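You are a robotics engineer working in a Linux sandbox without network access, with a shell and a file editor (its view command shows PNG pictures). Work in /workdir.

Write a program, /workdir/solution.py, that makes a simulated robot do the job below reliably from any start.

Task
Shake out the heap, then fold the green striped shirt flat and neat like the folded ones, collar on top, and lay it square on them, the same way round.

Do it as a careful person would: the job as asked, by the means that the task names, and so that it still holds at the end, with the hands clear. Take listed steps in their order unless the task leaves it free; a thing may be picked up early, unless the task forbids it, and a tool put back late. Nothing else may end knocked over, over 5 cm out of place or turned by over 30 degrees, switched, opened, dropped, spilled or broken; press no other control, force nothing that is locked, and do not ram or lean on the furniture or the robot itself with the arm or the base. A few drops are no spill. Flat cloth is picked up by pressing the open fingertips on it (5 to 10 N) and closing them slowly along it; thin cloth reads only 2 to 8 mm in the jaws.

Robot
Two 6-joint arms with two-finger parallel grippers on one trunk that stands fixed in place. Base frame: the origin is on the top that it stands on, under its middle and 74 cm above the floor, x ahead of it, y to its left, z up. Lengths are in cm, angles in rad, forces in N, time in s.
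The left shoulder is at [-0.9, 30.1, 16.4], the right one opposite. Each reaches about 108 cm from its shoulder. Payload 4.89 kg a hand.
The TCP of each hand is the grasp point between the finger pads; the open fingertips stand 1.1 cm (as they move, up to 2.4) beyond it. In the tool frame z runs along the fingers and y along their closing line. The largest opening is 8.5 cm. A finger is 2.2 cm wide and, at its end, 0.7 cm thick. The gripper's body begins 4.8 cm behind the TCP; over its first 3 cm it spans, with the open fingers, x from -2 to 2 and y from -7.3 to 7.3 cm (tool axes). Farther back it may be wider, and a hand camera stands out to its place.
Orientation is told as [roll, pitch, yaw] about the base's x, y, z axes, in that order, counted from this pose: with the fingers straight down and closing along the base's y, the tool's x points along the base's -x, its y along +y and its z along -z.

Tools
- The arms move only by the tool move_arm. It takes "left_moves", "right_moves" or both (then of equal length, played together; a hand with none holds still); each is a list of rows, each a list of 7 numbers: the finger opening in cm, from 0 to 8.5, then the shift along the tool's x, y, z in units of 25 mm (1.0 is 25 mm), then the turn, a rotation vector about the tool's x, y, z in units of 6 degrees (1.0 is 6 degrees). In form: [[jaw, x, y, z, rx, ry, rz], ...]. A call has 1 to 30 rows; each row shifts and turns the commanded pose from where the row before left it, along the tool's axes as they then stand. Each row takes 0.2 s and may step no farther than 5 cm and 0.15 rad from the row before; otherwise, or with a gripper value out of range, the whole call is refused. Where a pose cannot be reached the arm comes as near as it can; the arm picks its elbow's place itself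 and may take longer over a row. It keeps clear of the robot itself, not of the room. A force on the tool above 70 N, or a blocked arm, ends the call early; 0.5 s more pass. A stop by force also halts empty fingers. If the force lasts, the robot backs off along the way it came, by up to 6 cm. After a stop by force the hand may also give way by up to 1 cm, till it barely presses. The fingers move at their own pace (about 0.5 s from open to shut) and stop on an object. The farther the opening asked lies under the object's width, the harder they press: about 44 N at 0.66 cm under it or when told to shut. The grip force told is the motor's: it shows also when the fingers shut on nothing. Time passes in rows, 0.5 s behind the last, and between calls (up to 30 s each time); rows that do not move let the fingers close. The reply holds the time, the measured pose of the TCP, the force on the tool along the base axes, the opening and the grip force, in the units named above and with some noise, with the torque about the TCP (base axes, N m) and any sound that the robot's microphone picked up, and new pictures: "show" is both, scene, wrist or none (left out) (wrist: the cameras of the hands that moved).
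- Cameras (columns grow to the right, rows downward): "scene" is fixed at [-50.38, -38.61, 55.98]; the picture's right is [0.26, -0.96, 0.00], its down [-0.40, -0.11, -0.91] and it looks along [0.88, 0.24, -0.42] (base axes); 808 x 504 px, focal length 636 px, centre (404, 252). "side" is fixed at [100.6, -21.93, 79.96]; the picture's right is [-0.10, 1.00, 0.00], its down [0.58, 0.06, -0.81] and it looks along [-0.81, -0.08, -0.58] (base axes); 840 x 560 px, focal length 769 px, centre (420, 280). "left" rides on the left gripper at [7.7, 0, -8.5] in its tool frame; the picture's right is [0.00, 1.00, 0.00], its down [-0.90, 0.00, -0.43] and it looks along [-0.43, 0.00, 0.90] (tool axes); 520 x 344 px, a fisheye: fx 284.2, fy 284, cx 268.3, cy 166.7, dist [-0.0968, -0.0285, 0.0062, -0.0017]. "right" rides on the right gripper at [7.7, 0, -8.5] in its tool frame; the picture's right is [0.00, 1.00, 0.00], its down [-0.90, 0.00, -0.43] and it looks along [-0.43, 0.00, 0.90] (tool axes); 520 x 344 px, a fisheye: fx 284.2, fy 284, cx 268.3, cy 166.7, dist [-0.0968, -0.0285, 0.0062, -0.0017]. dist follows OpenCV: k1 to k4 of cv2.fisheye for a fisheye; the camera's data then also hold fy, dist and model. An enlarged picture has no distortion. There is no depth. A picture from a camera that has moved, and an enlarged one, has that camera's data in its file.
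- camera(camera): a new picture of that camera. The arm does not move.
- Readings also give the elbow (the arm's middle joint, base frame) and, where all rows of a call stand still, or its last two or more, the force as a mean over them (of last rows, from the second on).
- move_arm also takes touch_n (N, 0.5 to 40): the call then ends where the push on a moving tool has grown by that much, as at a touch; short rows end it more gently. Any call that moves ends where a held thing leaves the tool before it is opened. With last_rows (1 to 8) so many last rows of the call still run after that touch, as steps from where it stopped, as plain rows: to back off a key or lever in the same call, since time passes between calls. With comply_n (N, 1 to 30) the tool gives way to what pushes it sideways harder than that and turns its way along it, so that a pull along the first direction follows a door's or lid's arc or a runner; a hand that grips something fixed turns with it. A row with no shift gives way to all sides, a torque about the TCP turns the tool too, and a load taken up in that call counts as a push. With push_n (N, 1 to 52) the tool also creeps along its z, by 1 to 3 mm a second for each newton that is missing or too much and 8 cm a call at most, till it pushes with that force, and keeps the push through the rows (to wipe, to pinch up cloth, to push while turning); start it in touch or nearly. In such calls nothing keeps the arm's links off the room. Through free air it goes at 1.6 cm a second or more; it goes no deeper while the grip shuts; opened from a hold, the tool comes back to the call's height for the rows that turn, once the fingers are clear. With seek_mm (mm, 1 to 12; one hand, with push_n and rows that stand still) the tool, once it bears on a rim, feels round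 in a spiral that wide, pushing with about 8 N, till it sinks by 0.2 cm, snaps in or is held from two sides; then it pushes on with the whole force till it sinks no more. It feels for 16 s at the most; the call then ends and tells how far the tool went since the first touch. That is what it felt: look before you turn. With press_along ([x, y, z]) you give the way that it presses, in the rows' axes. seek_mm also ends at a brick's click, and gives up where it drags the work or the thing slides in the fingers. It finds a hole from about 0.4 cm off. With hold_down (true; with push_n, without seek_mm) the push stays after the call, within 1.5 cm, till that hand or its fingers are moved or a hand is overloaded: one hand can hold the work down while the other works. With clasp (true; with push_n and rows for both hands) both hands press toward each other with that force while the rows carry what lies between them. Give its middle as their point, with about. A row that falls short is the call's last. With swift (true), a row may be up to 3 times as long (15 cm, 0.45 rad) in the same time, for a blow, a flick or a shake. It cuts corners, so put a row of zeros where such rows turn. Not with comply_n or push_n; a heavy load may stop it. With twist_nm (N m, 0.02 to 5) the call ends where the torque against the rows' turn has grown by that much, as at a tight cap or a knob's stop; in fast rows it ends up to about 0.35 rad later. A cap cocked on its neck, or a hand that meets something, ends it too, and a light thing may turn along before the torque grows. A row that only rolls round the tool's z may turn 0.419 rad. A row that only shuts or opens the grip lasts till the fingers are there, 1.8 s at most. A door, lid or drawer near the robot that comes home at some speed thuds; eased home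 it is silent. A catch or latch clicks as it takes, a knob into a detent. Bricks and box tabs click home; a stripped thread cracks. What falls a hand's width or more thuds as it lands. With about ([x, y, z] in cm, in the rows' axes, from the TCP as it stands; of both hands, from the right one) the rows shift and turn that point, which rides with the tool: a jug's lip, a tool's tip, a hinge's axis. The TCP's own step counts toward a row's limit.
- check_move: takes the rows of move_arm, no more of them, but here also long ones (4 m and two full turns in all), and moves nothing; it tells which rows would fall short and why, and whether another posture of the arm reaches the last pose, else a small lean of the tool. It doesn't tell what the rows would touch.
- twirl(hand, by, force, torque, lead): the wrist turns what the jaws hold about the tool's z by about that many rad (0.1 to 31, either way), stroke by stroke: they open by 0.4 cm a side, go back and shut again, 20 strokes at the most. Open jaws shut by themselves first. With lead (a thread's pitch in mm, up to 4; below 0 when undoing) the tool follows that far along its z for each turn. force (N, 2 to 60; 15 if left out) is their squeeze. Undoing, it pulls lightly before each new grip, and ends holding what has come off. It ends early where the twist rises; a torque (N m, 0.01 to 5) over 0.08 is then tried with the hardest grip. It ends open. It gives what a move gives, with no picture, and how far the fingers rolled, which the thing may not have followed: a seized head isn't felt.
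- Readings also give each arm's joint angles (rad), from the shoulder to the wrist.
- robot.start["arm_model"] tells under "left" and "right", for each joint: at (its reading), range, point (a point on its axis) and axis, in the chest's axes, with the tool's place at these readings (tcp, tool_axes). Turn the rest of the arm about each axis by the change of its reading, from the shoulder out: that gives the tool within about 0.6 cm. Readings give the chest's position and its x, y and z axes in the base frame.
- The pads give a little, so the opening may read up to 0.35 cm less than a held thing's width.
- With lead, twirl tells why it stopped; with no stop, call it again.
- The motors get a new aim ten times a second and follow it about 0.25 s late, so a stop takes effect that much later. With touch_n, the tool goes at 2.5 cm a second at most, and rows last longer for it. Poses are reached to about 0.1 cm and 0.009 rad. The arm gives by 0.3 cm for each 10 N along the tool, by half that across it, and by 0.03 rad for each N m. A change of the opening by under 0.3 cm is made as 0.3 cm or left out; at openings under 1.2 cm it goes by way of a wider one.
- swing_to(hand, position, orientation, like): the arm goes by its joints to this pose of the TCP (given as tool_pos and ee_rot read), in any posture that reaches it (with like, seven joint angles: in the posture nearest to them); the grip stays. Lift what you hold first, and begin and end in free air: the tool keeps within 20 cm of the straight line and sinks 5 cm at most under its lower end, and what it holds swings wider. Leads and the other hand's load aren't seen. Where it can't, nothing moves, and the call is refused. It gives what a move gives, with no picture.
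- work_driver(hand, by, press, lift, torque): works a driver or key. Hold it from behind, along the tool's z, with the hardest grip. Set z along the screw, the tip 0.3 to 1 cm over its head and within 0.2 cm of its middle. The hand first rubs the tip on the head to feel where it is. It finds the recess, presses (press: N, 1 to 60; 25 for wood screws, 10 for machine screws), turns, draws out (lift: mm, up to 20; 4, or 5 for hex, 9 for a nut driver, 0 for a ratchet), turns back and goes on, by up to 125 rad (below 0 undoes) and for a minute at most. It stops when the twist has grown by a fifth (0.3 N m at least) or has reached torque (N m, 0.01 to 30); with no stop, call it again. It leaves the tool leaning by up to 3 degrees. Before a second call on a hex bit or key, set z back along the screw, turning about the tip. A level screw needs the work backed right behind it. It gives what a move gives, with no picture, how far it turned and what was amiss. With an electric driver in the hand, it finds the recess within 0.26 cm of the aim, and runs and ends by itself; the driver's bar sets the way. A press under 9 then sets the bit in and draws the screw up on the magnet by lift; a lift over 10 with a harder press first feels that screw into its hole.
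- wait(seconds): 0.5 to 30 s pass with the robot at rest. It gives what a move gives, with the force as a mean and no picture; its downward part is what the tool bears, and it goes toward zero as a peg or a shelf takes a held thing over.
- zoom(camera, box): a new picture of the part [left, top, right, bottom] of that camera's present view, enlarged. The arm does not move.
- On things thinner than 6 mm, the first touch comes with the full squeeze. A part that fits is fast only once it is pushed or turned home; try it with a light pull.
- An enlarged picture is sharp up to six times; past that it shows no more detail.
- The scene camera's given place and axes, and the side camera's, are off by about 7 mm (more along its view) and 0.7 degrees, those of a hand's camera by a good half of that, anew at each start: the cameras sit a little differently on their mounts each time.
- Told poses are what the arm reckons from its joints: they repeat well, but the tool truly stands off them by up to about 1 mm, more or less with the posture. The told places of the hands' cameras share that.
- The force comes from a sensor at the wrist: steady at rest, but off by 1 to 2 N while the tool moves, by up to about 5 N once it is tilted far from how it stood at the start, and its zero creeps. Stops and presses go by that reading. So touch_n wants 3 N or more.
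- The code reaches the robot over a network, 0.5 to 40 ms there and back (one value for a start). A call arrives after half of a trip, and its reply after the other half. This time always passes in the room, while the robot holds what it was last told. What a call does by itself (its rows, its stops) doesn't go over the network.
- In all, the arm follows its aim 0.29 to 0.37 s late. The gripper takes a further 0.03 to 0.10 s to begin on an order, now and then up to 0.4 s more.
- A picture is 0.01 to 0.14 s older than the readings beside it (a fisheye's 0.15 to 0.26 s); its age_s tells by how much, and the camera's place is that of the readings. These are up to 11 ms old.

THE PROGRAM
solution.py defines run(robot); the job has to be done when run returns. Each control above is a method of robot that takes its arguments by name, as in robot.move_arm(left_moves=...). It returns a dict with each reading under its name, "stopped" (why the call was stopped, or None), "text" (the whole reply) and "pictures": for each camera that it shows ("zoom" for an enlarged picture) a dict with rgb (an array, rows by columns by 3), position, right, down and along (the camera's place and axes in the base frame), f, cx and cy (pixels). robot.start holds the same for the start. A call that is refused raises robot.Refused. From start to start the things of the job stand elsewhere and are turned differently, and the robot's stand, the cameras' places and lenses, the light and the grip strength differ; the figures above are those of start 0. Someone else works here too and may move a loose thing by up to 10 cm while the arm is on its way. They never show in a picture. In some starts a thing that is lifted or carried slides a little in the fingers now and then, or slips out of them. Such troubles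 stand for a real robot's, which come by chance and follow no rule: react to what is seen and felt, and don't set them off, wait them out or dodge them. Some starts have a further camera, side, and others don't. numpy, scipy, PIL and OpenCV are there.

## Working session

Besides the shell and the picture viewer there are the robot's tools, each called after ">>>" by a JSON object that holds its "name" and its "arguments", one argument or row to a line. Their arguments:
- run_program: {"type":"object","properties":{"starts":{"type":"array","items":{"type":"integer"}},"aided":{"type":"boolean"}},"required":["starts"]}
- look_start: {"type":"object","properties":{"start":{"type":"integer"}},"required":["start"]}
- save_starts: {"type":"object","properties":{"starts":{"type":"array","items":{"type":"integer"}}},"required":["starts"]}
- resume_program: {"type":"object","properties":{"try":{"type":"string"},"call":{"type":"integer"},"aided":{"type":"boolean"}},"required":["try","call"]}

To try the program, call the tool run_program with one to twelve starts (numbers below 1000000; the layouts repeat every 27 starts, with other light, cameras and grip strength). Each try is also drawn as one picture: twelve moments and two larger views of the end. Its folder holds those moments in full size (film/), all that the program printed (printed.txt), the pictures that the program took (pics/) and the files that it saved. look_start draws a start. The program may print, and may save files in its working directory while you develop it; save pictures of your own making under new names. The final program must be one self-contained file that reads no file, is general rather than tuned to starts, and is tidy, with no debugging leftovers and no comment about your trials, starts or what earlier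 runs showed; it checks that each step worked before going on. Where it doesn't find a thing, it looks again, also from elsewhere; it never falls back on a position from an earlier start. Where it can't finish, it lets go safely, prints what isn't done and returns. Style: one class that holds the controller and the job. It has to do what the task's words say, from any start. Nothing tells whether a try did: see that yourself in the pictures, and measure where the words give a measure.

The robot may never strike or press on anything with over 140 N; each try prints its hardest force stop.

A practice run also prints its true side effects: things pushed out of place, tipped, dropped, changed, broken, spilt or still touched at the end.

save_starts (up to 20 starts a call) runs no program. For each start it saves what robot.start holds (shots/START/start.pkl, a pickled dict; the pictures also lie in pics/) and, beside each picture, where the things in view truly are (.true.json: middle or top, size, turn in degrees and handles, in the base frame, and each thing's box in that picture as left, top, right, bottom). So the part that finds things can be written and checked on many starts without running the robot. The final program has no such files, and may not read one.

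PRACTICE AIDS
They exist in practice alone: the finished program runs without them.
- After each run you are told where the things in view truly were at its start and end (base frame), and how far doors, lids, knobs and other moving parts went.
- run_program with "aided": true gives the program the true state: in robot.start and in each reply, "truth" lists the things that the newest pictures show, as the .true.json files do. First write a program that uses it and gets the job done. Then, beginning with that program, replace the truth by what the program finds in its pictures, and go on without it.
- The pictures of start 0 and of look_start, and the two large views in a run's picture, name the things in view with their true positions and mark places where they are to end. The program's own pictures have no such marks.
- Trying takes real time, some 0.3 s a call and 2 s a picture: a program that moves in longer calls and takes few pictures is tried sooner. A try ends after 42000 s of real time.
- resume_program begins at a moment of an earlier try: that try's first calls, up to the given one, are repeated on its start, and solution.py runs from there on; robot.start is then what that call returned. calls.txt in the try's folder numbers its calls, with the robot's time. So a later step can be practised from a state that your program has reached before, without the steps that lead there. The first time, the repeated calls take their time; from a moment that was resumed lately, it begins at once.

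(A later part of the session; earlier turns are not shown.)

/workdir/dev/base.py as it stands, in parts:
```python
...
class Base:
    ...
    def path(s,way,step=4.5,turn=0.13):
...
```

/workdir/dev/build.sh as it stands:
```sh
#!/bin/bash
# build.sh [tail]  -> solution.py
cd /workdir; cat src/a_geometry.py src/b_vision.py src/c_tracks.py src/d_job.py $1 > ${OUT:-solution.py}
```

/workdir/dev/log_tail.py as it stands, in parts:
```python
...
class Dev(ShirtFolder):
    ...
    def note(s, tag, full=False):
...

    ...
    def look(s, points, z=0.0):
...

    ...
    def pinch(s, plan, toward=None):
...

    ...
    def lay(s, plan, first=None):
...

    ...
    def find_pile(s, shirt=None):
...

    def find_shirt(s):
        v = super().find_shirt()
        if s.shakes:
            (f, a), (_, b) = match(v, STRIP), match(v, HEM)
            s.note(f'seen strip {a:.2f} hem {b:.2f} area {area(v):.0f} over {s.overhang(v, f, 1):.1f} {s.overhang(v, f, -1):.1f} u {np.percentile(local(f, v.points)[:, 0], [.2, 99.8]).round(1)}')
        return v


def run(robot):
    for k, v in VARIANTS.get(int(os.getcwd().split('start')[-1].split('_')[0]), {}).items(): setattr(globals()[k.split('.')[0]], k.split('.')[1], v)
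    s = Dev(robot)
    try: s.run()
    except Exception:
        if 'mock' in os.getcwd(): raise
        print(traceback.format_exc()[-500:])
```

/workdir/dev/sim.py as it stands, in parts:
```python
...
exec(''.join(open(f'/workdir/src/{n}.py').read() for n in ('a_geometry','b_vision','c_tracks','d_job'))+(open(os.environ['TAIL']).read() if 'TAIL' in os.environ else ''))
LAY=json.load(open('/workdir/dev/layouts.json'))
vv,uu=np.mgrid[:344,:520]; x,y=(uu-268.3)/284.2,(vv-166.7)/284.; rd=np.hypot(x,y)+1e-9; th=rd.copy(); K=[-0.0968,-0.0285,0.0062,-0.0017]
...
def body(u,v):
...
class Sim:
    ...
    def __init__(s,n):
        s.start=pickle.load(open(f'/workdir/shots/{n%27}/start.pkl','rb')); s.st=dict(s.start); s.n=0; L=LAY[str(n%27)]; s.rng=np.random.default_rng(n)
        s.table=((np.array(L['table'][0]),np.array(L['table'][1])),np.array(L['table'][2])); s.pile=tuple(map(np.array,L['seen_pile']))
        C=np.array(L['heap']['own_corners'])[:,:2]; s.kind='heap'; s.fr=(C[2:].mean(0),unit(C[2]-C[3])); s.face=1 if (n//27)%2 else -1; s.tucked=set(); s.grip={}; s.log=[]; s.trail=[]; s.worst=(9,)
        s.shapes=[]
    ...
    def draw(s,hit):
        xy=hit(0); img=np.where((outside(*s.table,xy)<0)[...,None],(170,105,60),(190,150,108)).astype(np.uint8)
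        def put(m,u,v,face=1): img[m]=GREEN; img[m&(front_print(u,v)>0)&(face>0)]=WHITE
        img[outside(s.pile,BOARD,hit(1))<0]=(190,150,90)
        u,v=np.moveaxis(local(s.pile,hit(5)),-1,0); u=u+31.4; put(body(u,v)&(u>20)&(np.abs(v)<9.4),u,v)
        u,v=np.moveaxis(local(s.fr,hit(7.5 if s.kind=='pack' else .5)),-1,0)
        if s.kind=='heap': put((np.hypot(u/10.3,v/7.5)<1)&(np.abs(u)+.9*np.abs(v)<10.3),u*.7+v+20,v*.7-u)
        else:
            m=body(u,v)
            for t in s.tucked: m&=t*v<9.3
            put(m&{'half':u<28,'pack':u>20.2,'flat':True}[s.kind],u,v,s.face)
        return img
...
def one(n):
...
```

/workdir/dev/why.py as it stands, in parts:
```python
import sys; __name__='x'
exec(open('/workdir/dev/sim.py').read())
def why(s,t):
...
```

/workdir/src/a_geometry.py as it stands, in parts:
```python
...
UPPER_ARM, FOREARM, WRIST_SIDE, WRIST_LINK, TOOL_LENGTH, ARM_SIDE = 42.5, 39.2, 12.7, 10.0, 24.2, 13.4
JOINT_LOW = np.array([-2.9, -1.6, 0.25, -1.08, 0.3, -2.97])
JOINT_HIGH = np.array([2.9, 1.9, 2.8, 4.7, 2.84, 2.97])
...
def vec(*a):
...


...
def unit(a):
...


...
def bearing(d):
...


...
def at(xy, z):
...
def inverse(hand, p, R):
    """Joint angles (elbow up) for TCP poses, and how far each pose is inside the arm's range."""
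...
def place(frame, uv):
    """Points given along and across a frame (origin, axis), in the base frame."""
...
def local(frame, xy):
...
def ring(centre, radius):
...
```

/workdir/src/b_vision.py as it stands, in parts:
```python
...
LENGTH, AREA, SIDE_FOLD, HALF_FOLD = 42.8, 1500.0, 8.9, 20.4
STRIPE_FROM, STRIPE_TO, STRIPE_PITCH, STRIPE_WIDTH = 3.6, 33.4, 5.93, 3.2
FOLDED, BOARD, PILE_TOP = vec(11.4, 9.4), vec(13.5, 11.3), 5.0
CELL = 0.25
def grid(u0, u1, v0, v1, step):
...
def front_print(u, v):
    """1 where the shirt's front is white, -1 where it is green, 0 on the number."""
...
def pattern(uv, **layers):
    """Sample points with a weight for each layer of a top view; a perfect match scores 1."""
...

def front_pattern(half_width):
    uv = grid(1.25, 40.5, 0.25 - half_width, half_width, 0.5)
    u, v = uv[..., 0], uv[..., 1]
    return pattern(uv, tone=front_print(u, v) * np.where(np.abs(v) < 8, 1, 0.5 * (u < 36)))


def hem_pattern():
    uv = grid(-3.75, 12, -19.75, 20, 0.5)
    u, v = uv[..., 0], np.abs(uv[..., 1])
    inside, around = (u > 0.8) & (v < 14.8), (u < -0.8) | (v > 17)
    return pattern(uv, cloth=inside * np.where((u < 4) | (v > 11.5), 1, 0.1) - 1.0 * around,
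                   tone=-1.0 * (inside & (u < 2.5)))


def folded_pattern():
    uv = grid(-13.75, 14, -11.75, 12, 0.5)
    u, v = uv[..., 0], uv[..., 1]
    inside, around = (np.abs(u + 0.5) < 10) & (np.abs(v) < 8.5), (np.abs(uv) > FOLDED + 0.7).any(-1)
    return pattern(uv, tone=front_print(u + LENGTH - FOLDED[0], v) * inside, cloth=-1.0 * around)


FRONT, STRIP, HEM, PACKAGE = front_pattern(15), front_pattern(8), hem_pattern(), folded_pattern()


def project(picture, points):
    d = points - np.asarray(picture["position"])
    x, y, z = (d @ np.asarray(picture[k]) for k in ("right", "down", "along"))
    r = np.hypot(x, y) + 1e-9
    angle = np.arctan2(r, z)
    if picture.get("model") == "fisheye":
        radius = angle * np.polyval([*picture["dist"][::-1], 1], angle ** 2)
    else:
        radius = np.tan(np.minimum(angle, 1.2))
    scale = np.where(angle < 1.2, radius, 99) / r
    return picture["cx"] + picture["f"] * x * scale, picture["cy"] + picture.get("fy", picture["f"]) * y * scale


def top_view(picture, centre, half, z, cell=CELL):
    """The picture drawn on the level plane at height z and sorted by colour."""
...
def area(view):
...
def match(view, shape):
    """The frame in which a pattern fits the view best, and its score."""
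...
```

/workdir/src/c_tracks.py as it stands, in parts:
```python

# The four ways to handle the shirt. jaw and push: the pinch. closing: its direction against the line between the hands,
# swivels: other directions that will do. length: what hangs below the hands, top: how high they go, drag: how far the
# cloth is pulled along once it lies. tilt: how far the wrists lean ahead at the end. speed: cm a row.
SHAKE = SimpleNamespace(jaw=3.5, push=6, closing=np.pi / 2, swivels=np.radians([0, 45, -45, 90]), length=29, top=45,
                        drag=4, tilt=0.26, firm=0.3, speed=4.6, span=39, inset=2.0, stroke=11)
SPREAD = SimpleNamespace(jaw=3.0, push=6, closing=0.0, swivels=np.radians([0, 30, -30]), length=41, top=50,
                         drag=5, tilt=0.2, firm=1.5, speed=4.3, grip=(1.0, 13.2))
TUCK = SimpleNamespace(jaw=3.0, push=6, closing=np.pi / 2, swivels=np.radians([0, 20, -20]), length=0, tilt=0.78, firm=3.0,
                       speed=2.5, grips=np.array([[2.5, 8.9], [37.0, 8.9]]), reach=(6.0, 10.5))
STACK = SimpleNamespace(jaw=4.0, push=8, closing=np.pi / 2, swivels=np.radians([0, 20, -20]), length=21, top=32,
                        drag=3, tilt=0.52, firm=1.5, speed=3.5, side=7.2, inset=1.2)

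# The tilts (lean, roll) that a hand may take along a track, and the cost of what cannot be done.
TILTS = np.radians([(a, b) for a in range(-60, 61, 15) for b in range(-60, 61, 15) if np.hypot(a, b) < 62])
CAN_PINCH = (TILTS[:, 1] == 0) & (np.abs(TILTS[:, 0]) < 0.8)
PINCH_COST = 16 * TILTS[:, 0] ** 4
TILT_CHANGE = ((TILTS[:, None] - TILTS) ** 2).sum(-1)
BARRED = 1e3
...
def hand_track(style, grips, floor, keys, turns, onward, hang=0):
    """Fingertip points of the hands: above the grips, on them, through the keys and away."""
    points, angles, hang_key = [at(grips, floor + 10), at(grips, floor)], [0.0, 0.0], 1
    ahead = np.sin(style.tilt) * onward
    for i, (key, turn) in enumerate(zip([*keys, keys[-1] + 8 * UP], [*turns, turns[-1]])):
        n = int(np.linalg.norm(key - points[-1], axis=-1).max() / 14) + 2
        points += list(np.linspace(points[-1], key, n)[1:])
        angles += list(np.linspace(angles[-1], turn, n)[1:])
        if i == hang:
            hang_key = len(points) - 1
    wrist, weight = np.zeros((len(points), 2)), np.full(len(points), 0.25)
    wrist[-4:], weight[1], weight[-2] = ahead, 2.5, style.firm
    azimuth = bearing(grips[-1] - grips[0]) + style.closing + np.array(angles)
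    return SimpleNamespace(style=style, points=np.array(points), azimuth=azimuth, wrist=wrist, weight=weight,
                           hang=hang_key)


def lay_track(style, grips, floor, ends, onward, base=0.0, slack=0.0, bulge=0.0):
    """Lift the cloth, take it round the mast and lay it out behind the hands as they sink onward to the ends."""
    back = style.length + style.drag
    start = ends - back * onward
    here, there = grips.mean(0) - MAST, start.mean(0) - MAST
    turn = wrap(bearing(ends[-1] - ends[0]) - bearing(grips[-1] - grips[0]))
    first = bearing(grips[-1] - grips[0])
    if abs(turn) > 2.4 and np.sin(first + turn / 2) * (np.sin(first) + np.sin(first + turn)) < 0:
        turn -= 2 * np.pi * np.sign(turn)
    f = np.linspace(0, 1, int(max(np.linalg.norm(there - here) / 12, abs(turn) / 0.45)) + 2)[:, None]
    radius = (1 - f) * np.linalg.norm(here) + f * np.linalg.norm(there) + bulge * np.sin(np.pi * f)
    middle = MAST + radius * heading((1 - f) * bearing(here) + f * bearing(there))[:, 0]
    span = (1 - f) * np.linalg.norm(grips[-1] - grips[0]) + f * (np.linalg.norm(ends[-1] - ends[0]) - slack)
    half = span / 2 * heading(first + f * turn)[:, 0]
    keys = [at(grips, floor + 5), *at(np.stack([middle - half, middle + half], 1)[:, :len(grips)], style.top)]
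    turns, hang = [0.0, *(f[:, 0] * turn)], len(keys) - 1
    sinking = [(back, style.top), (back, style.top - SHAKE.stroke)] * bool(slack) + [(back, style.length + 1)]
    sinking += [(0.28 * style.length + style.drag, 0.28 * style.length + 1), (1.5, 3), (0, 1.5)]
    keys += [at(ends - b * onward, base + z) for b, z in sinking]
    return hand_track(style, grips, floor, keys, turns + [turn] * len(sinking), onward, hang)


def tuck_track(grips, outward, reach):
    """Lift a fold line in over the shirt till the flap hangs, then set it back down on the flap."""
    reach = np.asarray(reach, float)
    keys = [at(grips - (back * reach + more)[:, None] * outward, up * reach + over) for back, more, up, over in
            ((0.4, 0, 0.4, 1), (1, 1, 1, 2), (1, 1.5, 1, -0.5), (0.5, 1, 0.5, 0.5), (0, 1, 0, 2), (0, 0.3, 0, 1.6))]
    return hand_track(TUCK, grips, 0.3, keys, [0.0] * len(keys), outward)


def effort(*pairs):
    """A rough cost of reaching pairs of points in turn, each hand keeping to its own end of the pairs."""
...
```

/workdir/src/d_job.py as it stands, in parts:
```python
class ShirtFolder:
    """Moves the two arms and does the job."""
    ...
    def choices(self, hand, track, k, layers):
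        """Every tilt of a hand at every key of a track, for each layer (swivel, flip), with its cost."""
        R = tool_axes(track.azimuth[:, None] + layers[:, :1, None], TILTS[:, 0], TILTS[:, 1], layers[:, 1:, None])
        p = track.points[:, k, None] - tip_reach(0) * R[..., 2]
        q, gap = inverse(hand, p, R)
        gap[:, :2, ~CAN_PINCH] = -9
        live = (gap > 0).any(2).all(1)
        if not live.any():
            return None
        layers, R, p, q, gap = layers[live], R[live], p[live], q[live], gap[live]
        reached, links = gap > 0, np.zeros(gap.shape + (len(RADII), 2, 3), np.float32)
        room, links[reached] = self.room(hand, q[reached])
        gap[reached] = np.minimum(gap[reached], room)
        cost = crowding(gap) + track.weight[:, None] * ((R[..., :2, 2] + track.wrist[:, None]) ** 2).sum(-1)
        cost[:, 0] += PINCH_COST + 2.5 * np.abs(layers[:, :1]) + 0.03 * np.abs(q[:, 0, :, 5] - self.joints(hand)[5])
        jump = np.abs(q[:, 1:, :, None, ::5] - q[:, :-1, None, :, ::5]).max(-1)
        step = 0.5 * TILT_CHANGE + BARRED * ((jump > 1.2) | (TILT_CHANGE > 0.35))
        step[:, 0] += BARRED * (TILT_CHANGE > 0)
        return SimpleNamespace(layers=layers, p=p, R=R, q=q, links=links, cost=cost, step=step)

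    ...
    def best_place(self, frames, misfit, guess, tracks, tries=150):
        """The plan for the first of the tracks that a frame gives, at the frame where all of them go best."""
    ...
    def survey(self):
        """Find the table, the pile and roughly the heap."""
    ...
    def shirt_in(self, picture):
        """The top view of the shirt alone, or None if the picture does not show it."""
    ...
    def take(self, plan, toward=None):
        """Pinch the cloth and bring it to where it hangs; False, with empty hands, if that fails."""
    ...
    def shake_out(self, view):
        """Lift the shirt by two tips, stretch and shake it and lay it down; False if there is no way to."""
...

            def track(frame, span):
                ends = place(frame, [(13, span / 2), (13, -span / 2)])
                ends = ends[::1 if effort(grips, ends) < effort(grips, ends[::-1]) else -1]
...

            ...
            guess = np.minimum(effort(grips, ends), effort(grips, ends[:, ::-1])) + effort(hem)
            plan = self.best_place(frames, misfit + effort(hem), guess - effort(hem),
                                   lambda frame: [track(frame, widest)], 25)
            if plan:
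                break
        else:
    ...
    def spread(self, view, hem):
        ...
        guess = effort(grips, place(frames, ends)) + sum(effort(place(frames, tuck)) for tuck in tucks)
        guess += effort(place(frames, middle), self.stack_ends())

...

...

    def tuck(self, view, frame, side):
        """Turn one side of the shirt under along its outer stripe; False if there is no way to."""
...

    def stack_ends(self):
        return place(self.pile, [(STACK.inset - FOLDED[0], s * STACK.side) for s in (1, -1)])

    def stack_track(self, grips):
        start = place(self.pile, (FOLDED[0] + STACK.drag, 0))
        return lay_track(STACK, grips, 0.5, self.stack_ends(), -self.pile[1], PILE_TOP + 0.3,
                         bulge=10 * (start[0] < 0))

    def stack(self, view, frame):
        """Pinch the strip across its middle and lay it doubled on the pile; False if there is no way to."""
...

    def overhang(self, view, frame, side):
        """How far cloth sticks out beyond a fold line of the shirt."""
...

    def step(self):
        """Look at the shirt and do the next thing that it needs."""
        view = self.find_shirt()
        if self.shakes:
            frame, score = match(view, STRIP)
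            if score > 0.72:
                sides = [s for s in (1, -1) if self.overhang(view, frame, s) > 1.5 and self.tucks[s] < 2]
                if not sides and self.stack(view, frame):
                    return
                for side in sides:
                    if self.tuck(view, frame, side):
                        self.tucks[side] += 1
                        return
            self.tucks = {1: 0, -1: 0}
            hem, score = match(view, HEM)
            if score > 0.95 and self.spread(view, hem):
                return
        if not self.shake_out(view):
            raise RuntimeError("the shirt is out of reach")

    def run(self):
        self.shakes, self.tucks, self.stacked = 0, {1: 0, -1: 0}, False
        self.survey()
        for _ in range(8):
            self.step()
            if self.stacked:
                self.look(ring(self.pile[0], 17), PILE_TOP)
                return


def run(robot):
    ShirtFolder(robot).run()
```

View /tmp/a.jpg

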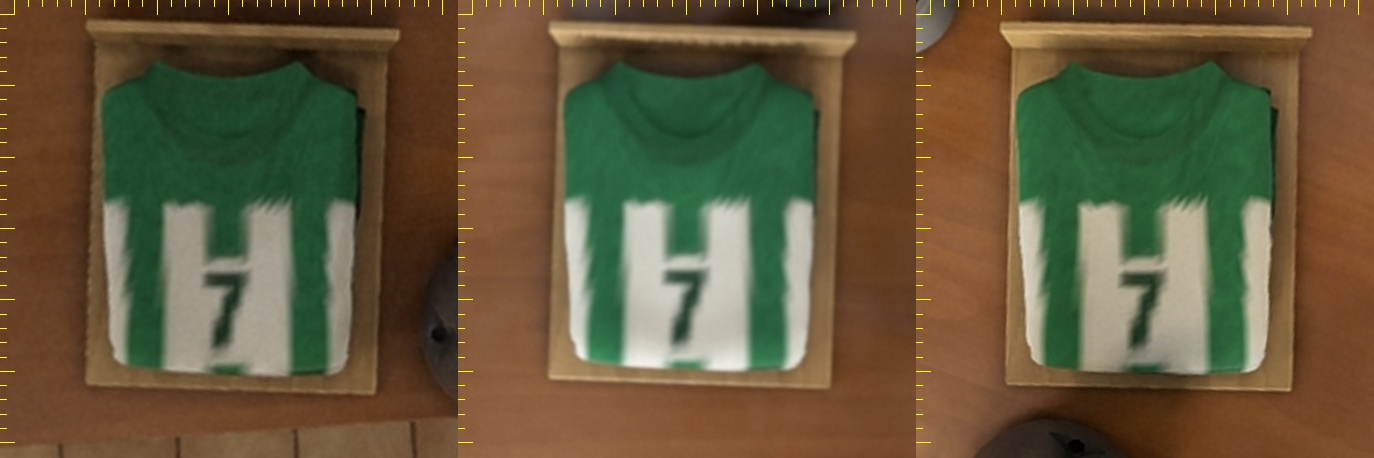

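```bash
cd /workdir; python - <<'E'
import re
s=open('src/b_vision.py').read()
old=s[s.index('def front_pattern'):s.index('def hem_pattern')]
new='''def front_pattern(open_sides):
    """The shirt face up, with these sides spread out and the others tucked under."""
    uv = grid(1.25, 40.5, -19.75, 20, 0.5)
    u, v = uv[..., 0], np.abs(uv[..., 1])
    spread = np.isin(np.sign(uv[..., 1]), open_sides)
    inside = np.where(v < 7, 1, 0.5 * (spread & (v < 15) & (u < 36)))
    around = np.where(spread, (v > 17) & (u < 22), (v > 10) & (v < 14))
    return pattern(uv, tone=front_print(u, v) * inside, cloth=-0.5 * around)


'''
s=s.replace(old,new)
old=s[s.index('def folded_pattern'):s.index('def project')]
new='''def folded_pattern():
    uv = grid(-13.75, 14, -11.75, 12, 0.5)
    u, v = uv[..., 0], uv[..., 1]
    inside, around = (np.abs(u + 1) < 9.5) & (np.abs(v) < 8.3), (np.abs(uv) > FOLDED + 0.9).any(-1)
    return pattern(uv, tone=front_print(u + STRIPE_TO - 1.0, v) * inside, cloth=-1.0 * around)


FRONTS = {sides: front_pattern(sides) for sides in ((1, -1), (1,), (-1,), ())}
HEM, PACKAGE = hem_pattern(), folded_pattern()


'''
s=s.replace(old,new).replace("vec(11.4, 9.4), vec(13.5, 11.3)","vec(11.2, 9.1), vec(13.5, 11.3)")
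open('src/b_vision.py','w').write(s)
E
cat > dev/scores.py <<'E'
import sys,glob,pickle,os,time
exec(''.join(open(f'/workdir/src/{n}.py').read() for n in ('a_geometry','b_vision','c_tracks','d_job')))
def shirt(p):
    s=ShirtFolder.__new__(ShirtFolder); s.pile,s.table=p['pile'],p['table']; return s.shirt_in(p['fish'])
if __name__=='__main__':
  for n in sys.argv[2].split(','):
    for f in sorted(glob.glob(f'/workdir/runs/{sys.argv[1]}_start{n}/[0-9][0-9]_*.pkl')):
        p=pickle.load(open(f,'rb'))
        if 'survey' in f: continue
        if 'pile' in f or 'stack' in f:
            fr,sc=match(top_view(p['fish'],p['spot'],36,5 if 'pile' in f else 7.5),PACKAGE); print(n,os.path.basename(f),round(sc,2),local(p['pile'],fr[0]).round(1)); continue
        v=shirt(p); t=time.time(); M={k:match(v,P) for k,P in FRONTS.items()}; k=max(M,key=lambda k:M[k][1]); uv=local(M[k][0],v.points)
        prof=[np.percentile(uv[np.abs(uv[:,0]-u)<1.5,1],[0,100]).round(1).tolist() if (np.abs(uv[:,0]-u)<1.5).any() else None for u in (3,20,35)]
        print(n,os.path.basename(f)[:-4],[round(float(m[1]),2) for m in M.values()],k,'hem %.2f'%match(v,HEM)[1],prof if M[k][1]>.6 else '',np.percentile(uv[:,0],[.2,99.8]).round(1),'%.1fs'%(time.time()-t))
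E
OMP_NUM_THREADS=1 python dev/scores.py 012 1,16,18,12,19,2
```

```text
1 02_shake [0.68, 0.56, 0.54, 0.49] (1, -1) hem 1.00 [[-16.1, 15.9], [-15.9, 16.2], None] [ 0.6 30.2] 1.5s
1 03_spread [0.92, 0.73, 0.73, 0.61] (1, -1) hem 1.00 [[-15.2, 15.7], [-15.8, 15.9], [-18.5, 18.5]] [-0.1 42.5] 1.6s
1 04_tuck [0.79, 0.78, 0.93, 0.72] (-1,) hem 0.85 [[-15.6, 8.3], [-15.8, 9.0], [-18.6, 9.3]] [-0.3 42.2] 1.8s
1 05_tuck [0.62, 0.74, 0.73, 0.88] () hem 0.79 [[-8.6, 9.3], [-8.7, 9.1], [-8.7, 9.1]] [-0.6 42.2] 1.7s
1 06_pile.pkl 0.93 [ 1.  -0.1]
1 07_stack.pkl 0.84 [ 0.3 -0.3]
16 02_shake [0.71, 0.58, 0.58, 0.51] (1, -1) hem 1.00 [[-16.3, 15.5], [-16.2, 16.1], None] [ 0.7 30.2] 1.7s
16 03_spread [0.88, 0.71, 0.7, 0.63] (1, -1) hem 1.00 [[-15.5, 15.1], [-15.8, 15.6], [-18.7, 16.3]] [ 0.8 42.4] 1.7s
16 04_tuck [0.74, 0.72, 0.89, 0.69] (-1,) hem 0.84 [[-15.8, 7.1], [-15.8, 7.8], [-18.9, 8.3]] [ 0.2 42.2] 1.7s
16 05_tuck [0.57, 0.7, 0.7, 0.86] () hem 0.84 [[-6.4, 7.6], [-6.7, 7.9], [-7.8, 8.3]] [-0.1 42.2] 1.8s
16 06_pile.pkl 0.92 [ 0.6 -0.1]
16 07_stack.pkl 0.9 [0.8 0.5]
18 01_pile.pkl 0.93 [-0.7 -1.2]
18 03_shake [0.66, 0.54, 0.53, 0.49] (1, -1) hem 1.00 [[-16.6, 15.6], [-16.2, 16.2], None] [ 0.7 29.9] 1.7s
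18 04_spread [0.91, 0.72, 0.73, 0.61] (1, -1) hem 0.95 [[-14.6, 13.9], [-15.1, 15.7], [-17.7, 16.9]] [ 0.3 42.3] 1.7s
18 05_tuck [0.79, 0.78, 0.91, 0.71] (-1,) hem 0.88 [[-15.0, 9.5], [-15.3, 9.4], [-18.2, 10.2]] [-0.2 42.2] 1.6s
18 06_tuck [0.66, 0.79, 0.76, 0.92] () hem 0.81 [[-8.6, 9.7], [-8.1, 9.6], [-8.7, 10.1]] [-0.4 42.4] 1.3s
18 07_pile.pkl 0.93 [1.1 0. ]
18 08_stack.pkl 0.88 [-0.1 -0.6]
12 02_shake [0.67, 0.55, 0.54, 0.47] (1, -1) hem 1.00 [[-15.5, 15.8], [-16.3, 16.3], None] [ 0.3 29.2] 1.7s
12 03_spread [0.89, 0.73, 0.7, 0.59] (1, -1) hem 0.98 [[-13.3, 16.0], [-14.5, 16.0], [-18.4, 18.4]] [ 0.6 42.6] 1.6s
12 04_tuck [0.66, 0.65, 0.79, 0.6] (-1,) hem 0.88 [[-13.7, 8.8], [-14.8, 8.2], [-20.0, 9.0]] [ 0.6 42.8] 1.6s
12 05_shake [0.52, 0.6, 0.48, 0.5] (1,) hem 0.95 [[6.4, 11.0], [-3.5, 19.4], [-12.7, 20.3]] [ 1.6 42.7] 1.8s
12 06_spread [0.47, 0.49, 0.49, 0.37] (-1,) hem 0.86  [ 1.4 40.5] 1.7s
12 07_shake [0.28, 0.32, 0.32, 0.37] () hem 1.00  [24.9 70.7] 1.7s
12 08_spread [0.82, 0.68, 0.65, 0.57] (1, -1) hem 0.99 [[-14.7, 14.9], [-15.2, 15.3], [-16.1, 17.2]] [ 1.1 40.1] 1.7s
19 02_shake [0.31, 0.34, 0.34, 0.36] () hem 1.00  [24.  66.7] 1.6s
19 03_spread [0.82, 0.66, 0.65, 0.49] (1, -1) hem 1.00 [[-15.9, 15.0], [-15.8, 15.7], [-17.9, 19.6]] [ 1.1 40. ] 1.6s
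19 04_tuck [0.64, 0.64, 0.78, 0.59] (-1,) hem 0.90 [[-16.0, 6.1], [-15.8, 7.4], [-18.7, 8.9]] [ 0.9 40.2] 1.5s
19 05_shake [0.64, 0.63, 0.56, 0.53] (1, -1) hem 0.86 [[2.4, 7.3], [-11.5, 14.0], [-21.9, 20.8]] [ 3.5 41.6] 1.7s
19 06_shake [0.73, 0.57, 0.57, 0.49] (1, -1) hem 1.00 [[-15.4, 15.5], [-15.8, 16.1], [20.3, 22.7]] [ 0.8 33.3] 1.6s
19 07_spread [0.88, 0.7, 0.69, 0.58] (1, -1) hem 1.00 [[-14.8, 15.9], [-15.8, 16.2], [-19.8, 18.9]] [ 0.7 42.3] 1.7s
19 08_tuck [0.71, 0.72, 0.86, 0.64] (-1,) hem 0.90 [[-15.2, 6.4], [-15.8, 7.0], [-20.6, 7.5]] [-0.2 42.2] 1.7s
2 02_shake [0.27, 0.32, 0.34, 0.37] () hem 1.00  [23.8 65.1] 1.7s
2 03_spread [0.91, 0.73, 0.73, 0.57] (1, -1) hem 1.00 [[-16.0, 15.3], [-16.0, 15.7], [-21.6, 20.2]] [-1.1 41.2] 1.6s
2 04_tuck [0.68, 0.67, 0.81, 0.6] (-1,) hem 0.95 [[-16.1, 7.8], [-16.1, 7.5], [-23.2, 9.1]] [-0.5 41.6] 1.6s
2 05_tuck [0.54, 0.62, 0.66, 0.74] () hem 0.78 [[-10.6, 7.9], [-10.4, 7.8], [-17.7, 7.6]] [-0.9 41.8] 1.6s
2 06_shake [0.27, 0.35, 0.36, 0.37] () hem 0.87  [27.9 68.5] 1.7s
2 07_shake [0.31, 0.37, 0.4, 0.43] () hem 0.78  [-0.1 38.4] 1.5s
2 08_shake [0.26, 0.35, 0.33, 0.37] () hem 0.88  [16.  54.2] 1.4s
```

```bash
cd /workdir; python - <<'E'
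s=open('src/c_tracks.py').read()
old=s[s.index('# The four ways'):s.index('# The tilts')]
new='''# The four ways to handle the shirt. jaw and push: the pinch. closing: its direction against the line between the hands,
# swivels: other directions that will do. length: what hangs below the hands. path: how far short of their ends and how
# high the hands are as they lay it down. tilt and toe: how far the wrists lean ahead and apart, firm: how much that
# matters. speed: cm a row.
SHAKE = SimpleNamespace(jaw=3.5, push=6, closing=np.pi / 2, swivels=np.radians([0, 45, -45, 90]), length=29,
                        path=[(33, 45), (33, 34), (33, 30), (12, 9), (1.5, 3), (0, 1.5)], tilt=0.26, toe=0, firm=0.3,
                        speed=4.6, span=39, inset=2.0)
SPREAD = SimpleNamespace(jaw=3.0, push=6, closing=0.0, swivels=np.radians([0, 30, -30]), length=41,
                         path=[(46, 50), (46, 42), (16.5, 12.5), (1.5, 3), (0, 1.5)], tilt=0.2, toe=0, firm=1.5,
                         speed=4.3, grip=(1.0, 13.2))
TUCK = SimpleNamespace(jaw=3.0, push=6, closing=np.pi / 2, swivels=np.radians([0, 20, -20]), length=0, tilt=0.52, toe=0,
                       firm=3.0, speed=2.5, grips=np.array([[1.5, 8.0], [38.0, 8.0]]), reach=(7.0, 12.0), pull=1.5)
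STACK = SimpleNamespace(jaw=3.5, push=8, closing=np.pi / 2, swivels=np.radians([0, 20, -20]), length=21,
                        path=[(25, 27), (25, 21), (19, 18), (9.5, 11), (4.5, 6.3), (1.5, 3), (0, 1.5)], tilt=0.52, toe=0,
                        firm=1.5, speed=3.0, side=6.3, inset=1.2)

'''
s=s.replace(old,new)
old=s[s.index("    wrist, weight = np.zeros"):s.index("def lay_track")]
new='''    points = np.array(points)
    wrist = np.sin(style.toe) * unit(points - points.mean(1, keepdims=True))[..., :2]
    weight = np.full(len(points), 0.25)
    wrist[:2] = 0
    wrist[-4:] += ahead
    weight[hang_key:] = style.firm if style.toe else 0.25
    weight[1], weight[-2] = 2.5, style.firm
    azimuth = bearing(grips[-1] - grips[0]) + style.closing + np.array(angles)
    return SimpleNamespace(style=style, points=points, azimuth=azimuth, wrist=wrist, weight=weight, hang=hang_key)


def pinch_track(style, grips):
    return hand_track(style, grips, 0.3, [at(grips, 6.0)], [0.0], np.zeros(2))


'''
s=s.replace(old,new)
s=s.replace('''    back = style.length + style.drag
''','''    back, top = style.path[0][0], base + style.path[0][1]
''').replace("[:, :len(grips)], style.top)]","[:, :len(grips)], top)]")
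old=s[s.index("    sinking = [(back, style.top)"):s.index("def tuck_track")]
new='''    sinking = style.path[0 if slack else 1:]
    keys += [at(ends - b * onward, base + z) for b, z in sinking]
    return hand_track(style, grips, floor, keys, turns + [turn] * len(sinking), onward, hang)


'''
s=s.replace(old,new)
s=s.replace("(0.5, 1, 0.5, 0.5), (0, 1, 0, 2), (0, 0.3, 0, 1.6))]","(0.5, 1, 0.5, 0.5), (0, 1, 0, 2.2),\n             (0, -TUCK.pull, 0, 1.6))]")
s=s.replace("            ((0.4, 0, 0.4, 1)","            ((0.4, 0, 0.4, 1)")
open('src/c_tracks.py','w').write(s)

s=open('src/d_job.py').read()
s=s.replace("track.wrist[:, None]","track.wrist[:, k, None]")
s=s.replace('''            plan = self.best_place(frames, misfit + effort(hem), guess - effort(hem),
                                   lambda frame: [track(frame, widest)], 25)''','''            plan = self.best_place(frames, misfit, guess, lambda frame: [
                track(frame, widest), *(pinch_track(SPREAD, place(frame, [(u, 14), (u, -14)])) for u in (-10, -16))], 40)''')
s=s.replace('''        start = place(self.pile, (FOLDED[0] + STACK.drag, 0))
''','''        start = place(self.pile, (FOLDED[0] + 3, 0))
''')
old=s[s.index("    def overhang("):s.index("def run(robot)")]
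new='''    def step(self):
        """Look at the shirt and do the next thing that it needs."""
        view = self.find_shirt()
        if self.shakes:
            found = {sides: match(view, shape) for sides, shape in FRONTS.items()}
            sides = max(found, key=lambda sides: found[sides][1])
            frame, score = found[sides]
            uv = local(frame, view.points)
            whole = np.ptp(uv[:, 0]) > LENGTH - 2.5
            if whole and score > (0.84 if len(sides) == 2 else 0.72):
                sides = [s for s in (1, -1) if np.percentile(s * uv[:, 1], 99.8) > FOLDED[1] + 2 and self.tucks[s] < 2]
                if not sides and self.stack(view, frame):
                    return
                for side in sides:
                    if self.tuck(view, frame, side):
                        self.tucks[side] += 1
                        return
            self.tucks = {1: 0, -1: 0}
            hem, score = match(view, HEM)
            if score > 0.93 and self.spread(view, hem):
                return
        if not self.shake_out(view):
            raise RuntimeError("the shirt is out of reach")

    def run(self):
        self.shakes, self.tucks, self.stacked = 0, {1: 0, -1: 0}, False
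        self.survey()
        for _ in range(6):
            self.step()
            if self.stacked:
                self.look(ring(self.pile[0], 17), PILE_TOP)
                return


'''
s=s.replace(old,new)
open('src/d_job.py','w').write(s)

s=open('dev/log_tail.py').read()
old=s[s.index("            (f, a), (_, b)"):s.index("        return v\n")]
new='''            M = {k: match(v, P) for k, P in FRONTS.items()}; k = max(M, key=lambda k: M[k][1]); uv = local(M[k][0], v.points)
            prof = [np.percentile(uv[np.abs(uv[:, 0] - u) < 1.5, 1], [0, 100]).round(1).tolist() if (np.abs(uv[:, 0] - u) < 1.5).any() else None for u in (3, 20, 35)]
            s.note(f'seen {k} {M[k][1]:.2f} area {area(v):.0f} {prof if M[k][1] > .6 else ""} u {np.percentile(uv[:, 0], [.2, 99.8]).round(1)}')
'''
s=s.replace(old,new)
open('dev/log_tail.py','w').write(s)

import json,numpy as np
L=json.load(open('dev/layouts.json'))
for k,l in L.items():
    if 'fixed' not in l:
        c,a=map(np.array,l['seen_pile']); l['seen_pile']=[(c+1.0*a).tolist(),a.tolist()]; l['fixed']=1
json.dump(L,open('dev/layouts.json','w'))
s=open('dev/sim.py').read()
s=s.replace("u=u+31.4; put(body(u,v)&(u>20)&(np.abs(v)<9.4),u,v)","u=u+32.4; put(body(u,v)&(u>21.2)&(np.abs(v)<9),u,v)")
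open('dev/sim.py','w').write(s)
E
cat > dev/v5.py <<'E'

_slack=[(27,27),(27,22),(9,7),(1.5,3),(0,1.5)]
_t=lambda a,b:{'TUCK.grips':np.array([[1.5,a],[38,b]])}
VARIANTS={1:{},
 16:{'STACK.side':4.5},
 4:{'STACK.toe':.52},
 8:{'STACK.side':4.5,'STACK.path':_slack,**_t(8.4,8.2),'TUCK.pull':1.0},
 9:{'STACK.side':5.3,'STACK.toe':.52,'STACK.path':_slack,**_t(8.4,8.2),'TUCK.pull':2.0},
 10:{'STACK.side':3.5,'STACK.toe':.52,**_t(8.4,8.2),'TUCK.tilt':.78}}
E
cat dev/v5.py dev/log_tail.py > /tmp/tail.py; TAIL=/tmp/tail.py TB=500 OMP_NUM_THREADS=1 python dev/sim.py 1 16 4 8 9 10; for n in 1 16 4 8 9 10; do cut -d'|' -f1 /tmp/mock_start$n/log.txt | grep -E "stack cost|spread cost"; done
```

```text
1 t=117 cpu=21  half+ [ 32 -31] -150 | flat+ [ 38 -10] 150 | tuck | tuck | pack [ 0.5 -0. ] face 1
16 t=116 cpu=20 (-9.0, 27, "('left', 'reach')") half+ [ 38 -34] -165 | flat+ [ 41 -16] -135 | tuck | tuck | pack [0.5 0. ] face 1
4 t=117 cpu=21  half+ [ 32 -19] -135 | flat+ [ 41 -16] -150 | tuck | tuck | pack [ 0.5 -0. ] face 1
8 t=117 cpu=21  half+ [ 32 -19] -135 | flat+ [ 44 -16] -120 | tuck | tuck | pack [ 0.4 -0. ] face 1
9 t=113 cpu=21  half+ [ 32 -16] -135 | flat+ [ 35 -10] -135 | tuck | tuck | pack [ 0.4 -0. ] face 1
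10 t=115 cpu=23 (-9.0, 27, "('left', 'reach')") half+ [ 32 -40] -165 | flat+ [ 47 -19] -120 | tuck | tuck | pack [ 0.5 -0. ] face 1
[spread cost 0.2 right sw0 [0 0]/[-15   0] left sw0 [0 0]/[-15   0]] t=31 r=9 
[stack cost 5.1 right sw0 [15  0]/[ 45 -21] left sw0 [-15   0]/[ 30 -26]] t=93 r=20 
[spread cost 1.7 right sw0 [0 0]/[-15   0] left sw0 [0 0]/[-15   0]] t=30 r=9 
[stack cost 5.0 right sw0 [30  0]/[ 15 -57] left sw0 [-15   0]/[  0 -30]] t=90 r=20 
[spread cost 0.6 right sw0 [0 0]/[-15   0] left sw0 [0 0]/[-15   0]] t=28 r=31 
[stack cost 11.8 right sw0 [15  0]/[ 45 -21] left sw0 [-15   0]/[ 30 -13]] t=93 r=41 
[spread cost 1.0 right sw0 [0 0]/[-15   0] left sw0 [0 0]/[-15   0]] t=28 r=31 
[stack cost 10.8 left sw0 [30  0]/[60  7] right sw0 [-15   0]/[30 13]] t=90 r=41 
[spread cost 1.0 right sw0 [0 0]/[-15   0] left sw0 [0 0]/[-15   0]] t=28 r=52 
[stack cost 15.2 right sw0 [30  0]/[ 45 -21] left sw0 [0 0]/[ 30 -13]] t=90 r=62 
[spread cost 0.6 right sw0 [0 0]/[-15   0] left sw0 [0 0]/[-15   0]] t=30 r=53 
[stack cost 12.2 right sw0 [45  0]/[ 30 -26] left sw0 [0 0]/[-30 -38]] t=90 r=64 
```

```bash
cd /workdir; cat dev/kin.py | cut -c1-240 | tail -50; cat > /tmp/dbg.py <<'E'
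import sys; __name__='x'
exec(open('/workdir/dev/sim.py').read())
import kin
old=audit
def audit(pl,Rl,pr,Rr):
    g=old(pl,Rl,pr,Rr)
    for h,p,R in(('left',pl,Rl),('right',pr,Rr)):
        if g[(h,'reach')].min()<-1:
            print(h,[f.name for f in traceback.extract_stack()][-7:-2]); q,room=inverse(h,p,R); print(np.c_[p,q,room,g[(h,'reach')]].round(2)[::2])
    return g
print(one(int(sys.argv[1]))[0])
E
OMP_NUM_THREADS=1 python /tmp/dbg.py 10
```

```text
import numpy as np
LO=np.array([-2.967,-1.658,0.035,-1.152,-2.967,-3.054]); HI=np.array([2.967,1.955,2.862,4.765,2.967,3.054])
Z=np.array([0,0,1.])
def dot(a,b): return (a*b).sum(-1)
def ik(h,p,R):
    m=np.array([1,-1. if h=='left' else 1,1]); p=p*m; tx=R[...,0]*m; tz=R[...,2]*m
    p,tx,tz=np.broadcast_arrays(p,tx,tz)
    b=np.array([6,-42,16.39]); W3=p-24.2*tz; d=W3-b; r=np.hypot(d[...,0],d[...,1])
    q1=(np.arctan2(d[...,1],d[...,0])-np.arcsin(np.clip(13.4/r,-1,1))+np.pi)%(2*np.pi)-np.pi
    f=np.stack([np.cos(q1),np.sin(q1),0*q1],-1); l=np.cross(Z,f)
    q5=np.arccos(np.clip(dot(tz,l),-1,1)); th=np.arctan2(-dot(tz,f),-tz[...,2])
    e=np.cos(th)[...,None]*f-np.sin(th)[...,None]*Z
    W2=W3-10*e; W1=W2-12.7*l; a=dot(W1-b,f); c=W1[...,2]-b[2]
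    c3=(a*a+c*c-42.5**2-39.2**2)/(2*42.5*39.2); q3=np.arccos(np.clip(c3,-1,1))
    q2=np.arctan2(a,c)-np.arctan2(39.2*np.sin(q3),42.5+39.2*np.cos(q3))
    q6=np.arctan2(dot(tx,np.cross(e,tz)),-dot(tx,e))
    q=np.stack([q1,q2,q3,q2+q3-th,q5,q6],-1)
    E=b+42.5*(np.sin(q2)[...,None]*f+np.cos(q2)[...,None]*Z)
    ty=np.cross(tz,tx); b=b+0*p
    pts=dict(b=b,E=E,W1=W1,W2=W2,W3=W3,p=p,l=l,e=e,tx=tx,ty=ty,tz=tz,f=f)
    return q,(r>13.6)&(np.abs(c3)<1),{k:v*m for k,v in pts.items()}
def segdist(a0,a1,b0,b1):
    u=a1-a0;v=b1-b0;w=a0-b0
    A=dot(u,u)+1e-9;B=dot(u,v);C=dot(v,v)+1e-9;D=dot(u,w);E=dot(v,w)
    s=np.clip((B*E-C*D)/(A*C-B*B+1e-9),0,1); t=np.clip((B*s+E)/C,0,1); s=np.clip((B*t-D)/A,0,1)
    return np.linalg.norm(w+s[...,None]*u-t[...,None]*v,axis=-1)

def caps(P):
    l,e,tz,p,tx,ty=P['l'],P['e'],P['tz'],P['p'],P['tx'],P['ty']; b=P['b']; E=P['E']; W1=P['W1'];W2=P['W2'];W3=P['W3']
    return dict(base=(b-14*Z,b+1*Z,9.5),sh=(b,b+14.5*l,9),up=(b+13.8*l,E+13.8*l,8),el=(E+14.5*l,E+1*l,8),fore=(E+.7*l,W1+.7*l,5),
      w1=(W1-1.5*l,W2,4.7),w2=(W2-1.5*e,W3,4.7),w3=(W3-1.5*tz,p-11*tz,4.5),cam=(p-9*tz+7*tx,p-10*tz-5*tx,2.7),fing=(p-5.5*tz-3.5*ty,p-5.5*tz+3.5*ty,2.3),tip=(p-5*tz,p+1*tz,1.9))
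def gaps(A,B,ka=None,kb=None):
    return {(a,b):segdist(A[a][0],A[a][1],B[b][0],B[b][1])-A[a][2]-B[b][2] for a in ka or A for b in kb or B}
A=lambda *a:np.array(a,float)
POLE={'foot':(A(0,0,0),A(0,0,4),5),'plate':(A(-9,0,10),A(8,0,10),3),'mast':(A(0,0,10),A(-16,0,80),3)}
def audit(pl,Rl,pr,Rr):
    out={};C={}
    for h,p,R in(('left',pl,Rl),('right',pr,Rr)):
        q,ok,P=ik(h,p,R);C[h]=c=caps(P)
        out[(h,'reach')]=np.where(ok,9,-9); out[(h,'joint')]=50*np.minimum(q-LO,HI-q).min(-1)
        out.update({(h,)+k:v for k,v in {**gaps(c,POLE,['el','fore','w1','w2','w3','cam','fing','tip']),**gaps(c,c,['w2','w3','cam','fing','tip'],['base','sh','up'])}.items()})
    out.update(gaps(C['left'],C['right']))
    return out
10 t=121 cpu=15  half+ [ 32 -40] -165 | flat+ [ 47 -19] -120 | tuck | tuck | pack [ 0.4 -0. ] face 1
```

```bash
cd /workdir; TAIL=/tmp/tail.py OMP_NUM_THREADS=1 python /tmp/dbg.py 10
```

```text
left ['let_go', 'follow', 'follow', 'send', 'send']
[[67.04 -6.66  3.84  0.43  1.25  0.34  1.04  1.36  1.49  2.74  9.  ]
 [67.37 -6.67  4.34  0.43  1.27  0.28  1.01  1.36  1.49  1.02  9.  ]
 [67.46 -6.54  8.96  0.43  1.07  0.56  1.21  1.35  1.48  9.23  9.  ]]
10 t=115 cpu=24 (-9.0, 27, "('left', 'reach')") half+ [ 32 -40] -165 | flat+ [ 47 -19] -120 | tuck | tuck | pack [ 0.5 -0. ] face 1
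```

```bash
cd /workdir; python - <<'E'
s=open('src/a_geometry.py').read()
s=s.replace("[-2.9, -1.6, 0.25,","[-2.9, -1.6, 0.33,")
open('src/a_geometry.py','w').write(s)
s=open('src/d_job.py').read()
old=s[s.index("    def stack_ends"):s.index("    def step(")]
new='''    def stack_ends(self, side):
        return place(self.pile, [(STACK.inset - FOLDED[0], s * side) for s in (1, -1)])

    def stack_track(self, grips):
        start = place(self.pile, (FOLDED[0] + 3, 0))
        return lay_track(STACK, grips, 0.5, self.stack_ends(np.linalg.norm(grips[1] - grips[0]) / 2), -self.pile[1],
                         PILE_TOP + 0.3, bulge=10 * (start[0] < 0))

    def stack(self, view, frame):
        """Pinch the strip across its middle and lay it doubled on the pile; False if there is no way to."""
        uv = local(frame, view.points)
        u = np.percentile(uv[:, 0], 99.8) - (LENGTH - HALF_FOLD)
        across = uv[np.abs(uv[:, 0] - u) < 3, 1]
        self.find_pile((place(frame, (LENGTH / 2, 0)), frame[1]))
        for side in np.arange(STACK.side, 7.6, 0.6):
            grips = place(frame, [(u, (across.min() + across.max()) / 2 + s * side) for s in (1, -1)])
            plan = self.plan(self.stack_track(grips))
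            if plan:
                if self.take(plan):
                    self.lay(plan)
                    self.stacked = True
                return True
        return False

'''
s=s.replace(old,new).replace("self.stack_ends())","self.stack_ends(STACK.side))")
open('src/d_job.py','w').write(s)
E
cat dev/v5.py dev/log_tail.py > /tmp/tail.py; TAIL=/tmp/tail.py TB=500 OMP_NUM_THREADS=1 python dev/sim.py 1 16 4 8 9 10; dev/build.sh /tmp/tail.py
```

```text
1 t=117 cpu=20  half+ [ 32 -31] -150 | flat+ [ 38 -10] 150 | tuck | tuck | pack [ 0.5 -0. ] face 1
16 t=118 cpu=21 (-9.0, 27, "('left', 'reach')") half+ [ 38 -34] -165 | flat+ [ 41 -16] -135 | tuck | tuck | pack [0.5 0. ] face 1
4 t=117 cpu=23  half+ [ 32 -19] -135 | flat+ [ 41 -16] -150 | tuck | tuck | pack [ 0.5 -0. ] face 1
8 t=117 cpu=23  half+ [ 32 -19] -135 | flat+ [ 44 -16] -120 | tuck | tuck | pack [ 0.4 -0. ] face 1
9 t=113 cpu=23  half+ [ 32 -16] -135 | flat+ [ 35 -10] -135 | tuck | tuck | pack [ 0.4 -0. ] face 1
10 t=122 cpu=24 (-1.3, 46, "('up', 'w2')") half+ [ 32 -40] -165 | flat+ [ 41 -13] -135 | tuck | tuck | pack [ 0.5 -0. ] face 1
```

>>> {"name": "run_program", "arguments": {
  "starts": [1,16,4,8,9,10],
  "aided": true
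}}

```text
start 1: the program ran to its end; ended at 140 s after 70 calls; force stops 0; side effects: none; picture: runs/013_start1/film.png
truly, at the start (base frame, cm): green striped shirt middle [38.2, -15.6, 3.2], its own corners (two of the hem, then the upper outer ends) [[43.4, -9.5, 0.1], [38.9, -15.3, 0.1], [27.6, -12.3, 0.1], [47.6, -16.9, 0.1]], the middle of its top edge [30.8, -20.1, 0.5], 21% lying open
truly, at the end (base frame, cm): green striped shirt middle [14.0, 21.3, 6.3], its own corners (two of the hem, then the upper outer ends) [[12.0, 13.7, 6.5], [1.7, 25.0, 3.2], [6.3, 20.9, 5.6], [10.7, 17.1, 6.3]], the middle of its top edge [6.4, 13.1, 5.1], 32% lying open; folded striped shirt middle [14.3, 20.2, 3.9], turned 131.0 degrees

start 16: the program ran to its end; ended at 156 s after 73 calls; force stops 0; side effects: none; picture: runs/013_start16/film.png
truly, at the start (base frame, cm): green striped shirt middle [51.1, -28.1, 3.2], its own corners (two of the hem, then the upper outer ends) [[57.2, -22.9, 0.1], [51.8, -27.9, 0.1], [41.2, -23.1, 0.1], [60.1, -30.9, 0.1]], the middle of its top edge [43.0, -31.3, 0.5], 21% lying open; folded striped shirt middle [21.6, 8.5, 3.9], turned 135.0 degrees; folded striped shirt middle [21.5, 9.4, 1.8], turned 132.0 degrees; shirt board middle [21.1, 8.8, 2.3], turned 134.0 degrees
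truly, at the end (base frame, cm): green striped shirt middle [21.4, 9.6, 6.5], its own corners (two of the hem, then the upper outer ends) [[21.3, 3.1, 6.1], [11.4, 9.9, 5.1], [17.4, 6.9, 5.9], [19.6, 5.7, 5.5]], the middle of its top edge [12.8, 1.3, 5.1], 30% lying open; folded striped shirt middle [21.6, 8.5, 3.9], turned 135.0 degrees

start 4: the program ran to its end; ended at 150 s after 72 calls; force stops 0; side effects: none; picture: runs/013_start4/film.png
truly, at the start (base frame, cm): green striped shirt middle [40.7, -7.6, 3.2], its own corners (two of the hem, then the upper outer ends) [[45.1, -0.9, 0.1], [41.4, -7.2, 0.1], [29.8, -5.7, 0.1], [50.2, -7.6, 0.1]], the middle of its top edge [34.0, -13.0, 0.5], 20% lying open
truly, at the end (base frame, cm): green striped shirt middle [19.1, 21.3, 6.5], its own corners (two of the hem, then the upper outer ends) [[18.4, 12.6, 5.5], [10.5, 19.7, 5.8], [14.8, 17.0, 5.5], [19.5, 15.6, 6.1]], the middle of its top edge [14.6, 10.0, 5.5], 30% lying open; folded striped shirt middle [19.3, 20.2, 3.9], turned 152.0 degrees; folded striped shirt middle [19.1, 21.0, 1.8], turned 149.0 degrees; shirt board middle [18.8, 20.3, 2.3], turned 151.0 degrees

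start 8: the program ran to its end; ended at 160 s after 77 calls; force stops 0; side effects: none; picture: runs/013_start8/film.png
truly, at the start (base frame, cm): green striped shirt middle [38.5, -13.8, 3.2], its own corners (two of the hem, then the upper outer ends) [[44.1, -8.1, 0.1], [39.2, -13.6, 0.1], [28.2, -9.9, 0.1], [47.8, -15.8, 0.1]], the middle of its top edge [30.8, -17.9, 0.5], 21% lying open
truly, at the end (base frame, cm): green striped shirt middle [13.7, 20.0, 5.9], its own corners (two of the hem, then the upper outer ends) [[15.1, 11.0, 6.5], [2.4, 23.9, 0.2], [7.4, 14.2, 5.9], [13.6, 12.7, 5.6]], the middle of its top edge [7.4, 10.4, 5.1], 32% lying open; letter magnet middle [2.3, -81.6, 44.4], turned 45.0 degrees; number magnet middle [3.1, -80.8, 34.9], turned 45.0 degrees; letter magnet middle [-1.4, -85.3, 42.5], turned 45.0 degrees; number magnet middle [-0.5, -84.4, 32.3], turned 45.0 degrees; folded striped shirt middle [14.1, 18.0, 3.9], turned 145.0 degrees; folded striped shirt middle [13.9, 18.8, 1.8], turned 142.0 degrees; shirt board middle [13.6, 18.1, 2.3], turned 144.0 degrees; letter magnet middle [-5.9, -89.8, 40.0], turned 45.0 degrees; letter magnet middle [-4.4, -88.3, 29.8], turned 45.0 degrees; letter magnet middle [-10.7, -94.6, 38.0], turned 45.0 degrees

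start 9: the program ran to its end; ended at 155 s after 74 calls; force stops 0; side effects: none; picture: runs/013_start9/film.png
truly, at the start (base frame, cm): green striped shirt middle [40.5, -16.2, 3.2], its own corners (two of the hem, then the upper outer ends) [[47.8, -12.9, 0.1], [41.2, -16.3, 0.1], [32.3, -8.8, 0.1], [48.4, -21.4, 0.1]], the middle of its top edge [31.9, -17.2, 0.5], 21% lying open
truly, at the end (base frame, cm): green striped shirt middle [12.7, 20.5, 6.4], its own corners (two of the hem, then the upper outer ends) [[11.0, 8.6, 5.5], [0.5, 22.1, 4.5], [7.5, 15.3, 5.8], [13.1, 16.6, 6.8]], the middle of its top edge [5.3, 12.6, 5.1], 29% lying open; folded striped shirt middle [13.1, 19.2, 3.9], turned 131.0 degrees; folded striped shirt middle [13.1, 20.1, 1.8], turned 128.0 degrees; shirt board middle [12.6, 19.5, 2.3], turned 130.0 degrees

start 10: the program ran to its end; ended at 158 s after 76 calls; force stops 0; side effects: none; picture: runs/013_start10/film.png
truly, at the start (base frame, cm): green striped shirt middle [44.6, -23.6, 3.2], its own corners (two of the hem, then the upper outer ends) [[51.9, -20.4, 0.1], [45.3, -23.7, 0.1], [36.4, -16.1, 0.1], [52.5, -28.8, 0.1]], the middle of its top edge [35.9, -24.5, 0.5], 21% lying open; folded striped shirt middle [24.6, 13.2, 3.9], turned 122.0 degrees; folded striped shirt middle [24.8, 14.0, 1.8], turned 120.0 degrees; shirt board middle [24.2, 13.5, 2.3], turned 121.0 degrees
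truly, at the end (base frame, cm): green striped shirt middle [26.0, 11.9, 6.3], its own corners (two of the hem, then the upper outer ends) [[22.7, 0.6, 6.1], [15.2, 13.6, 5.6], [19.4, 11.4, 6.6], [21.0, 5.6, 5.6]], the middle of its top edge [15.7, 6.5, 5.1], 30% lying open; folded striped shirt middle [24.6, 13.2, 3.9], turned 122.0 degrees
```

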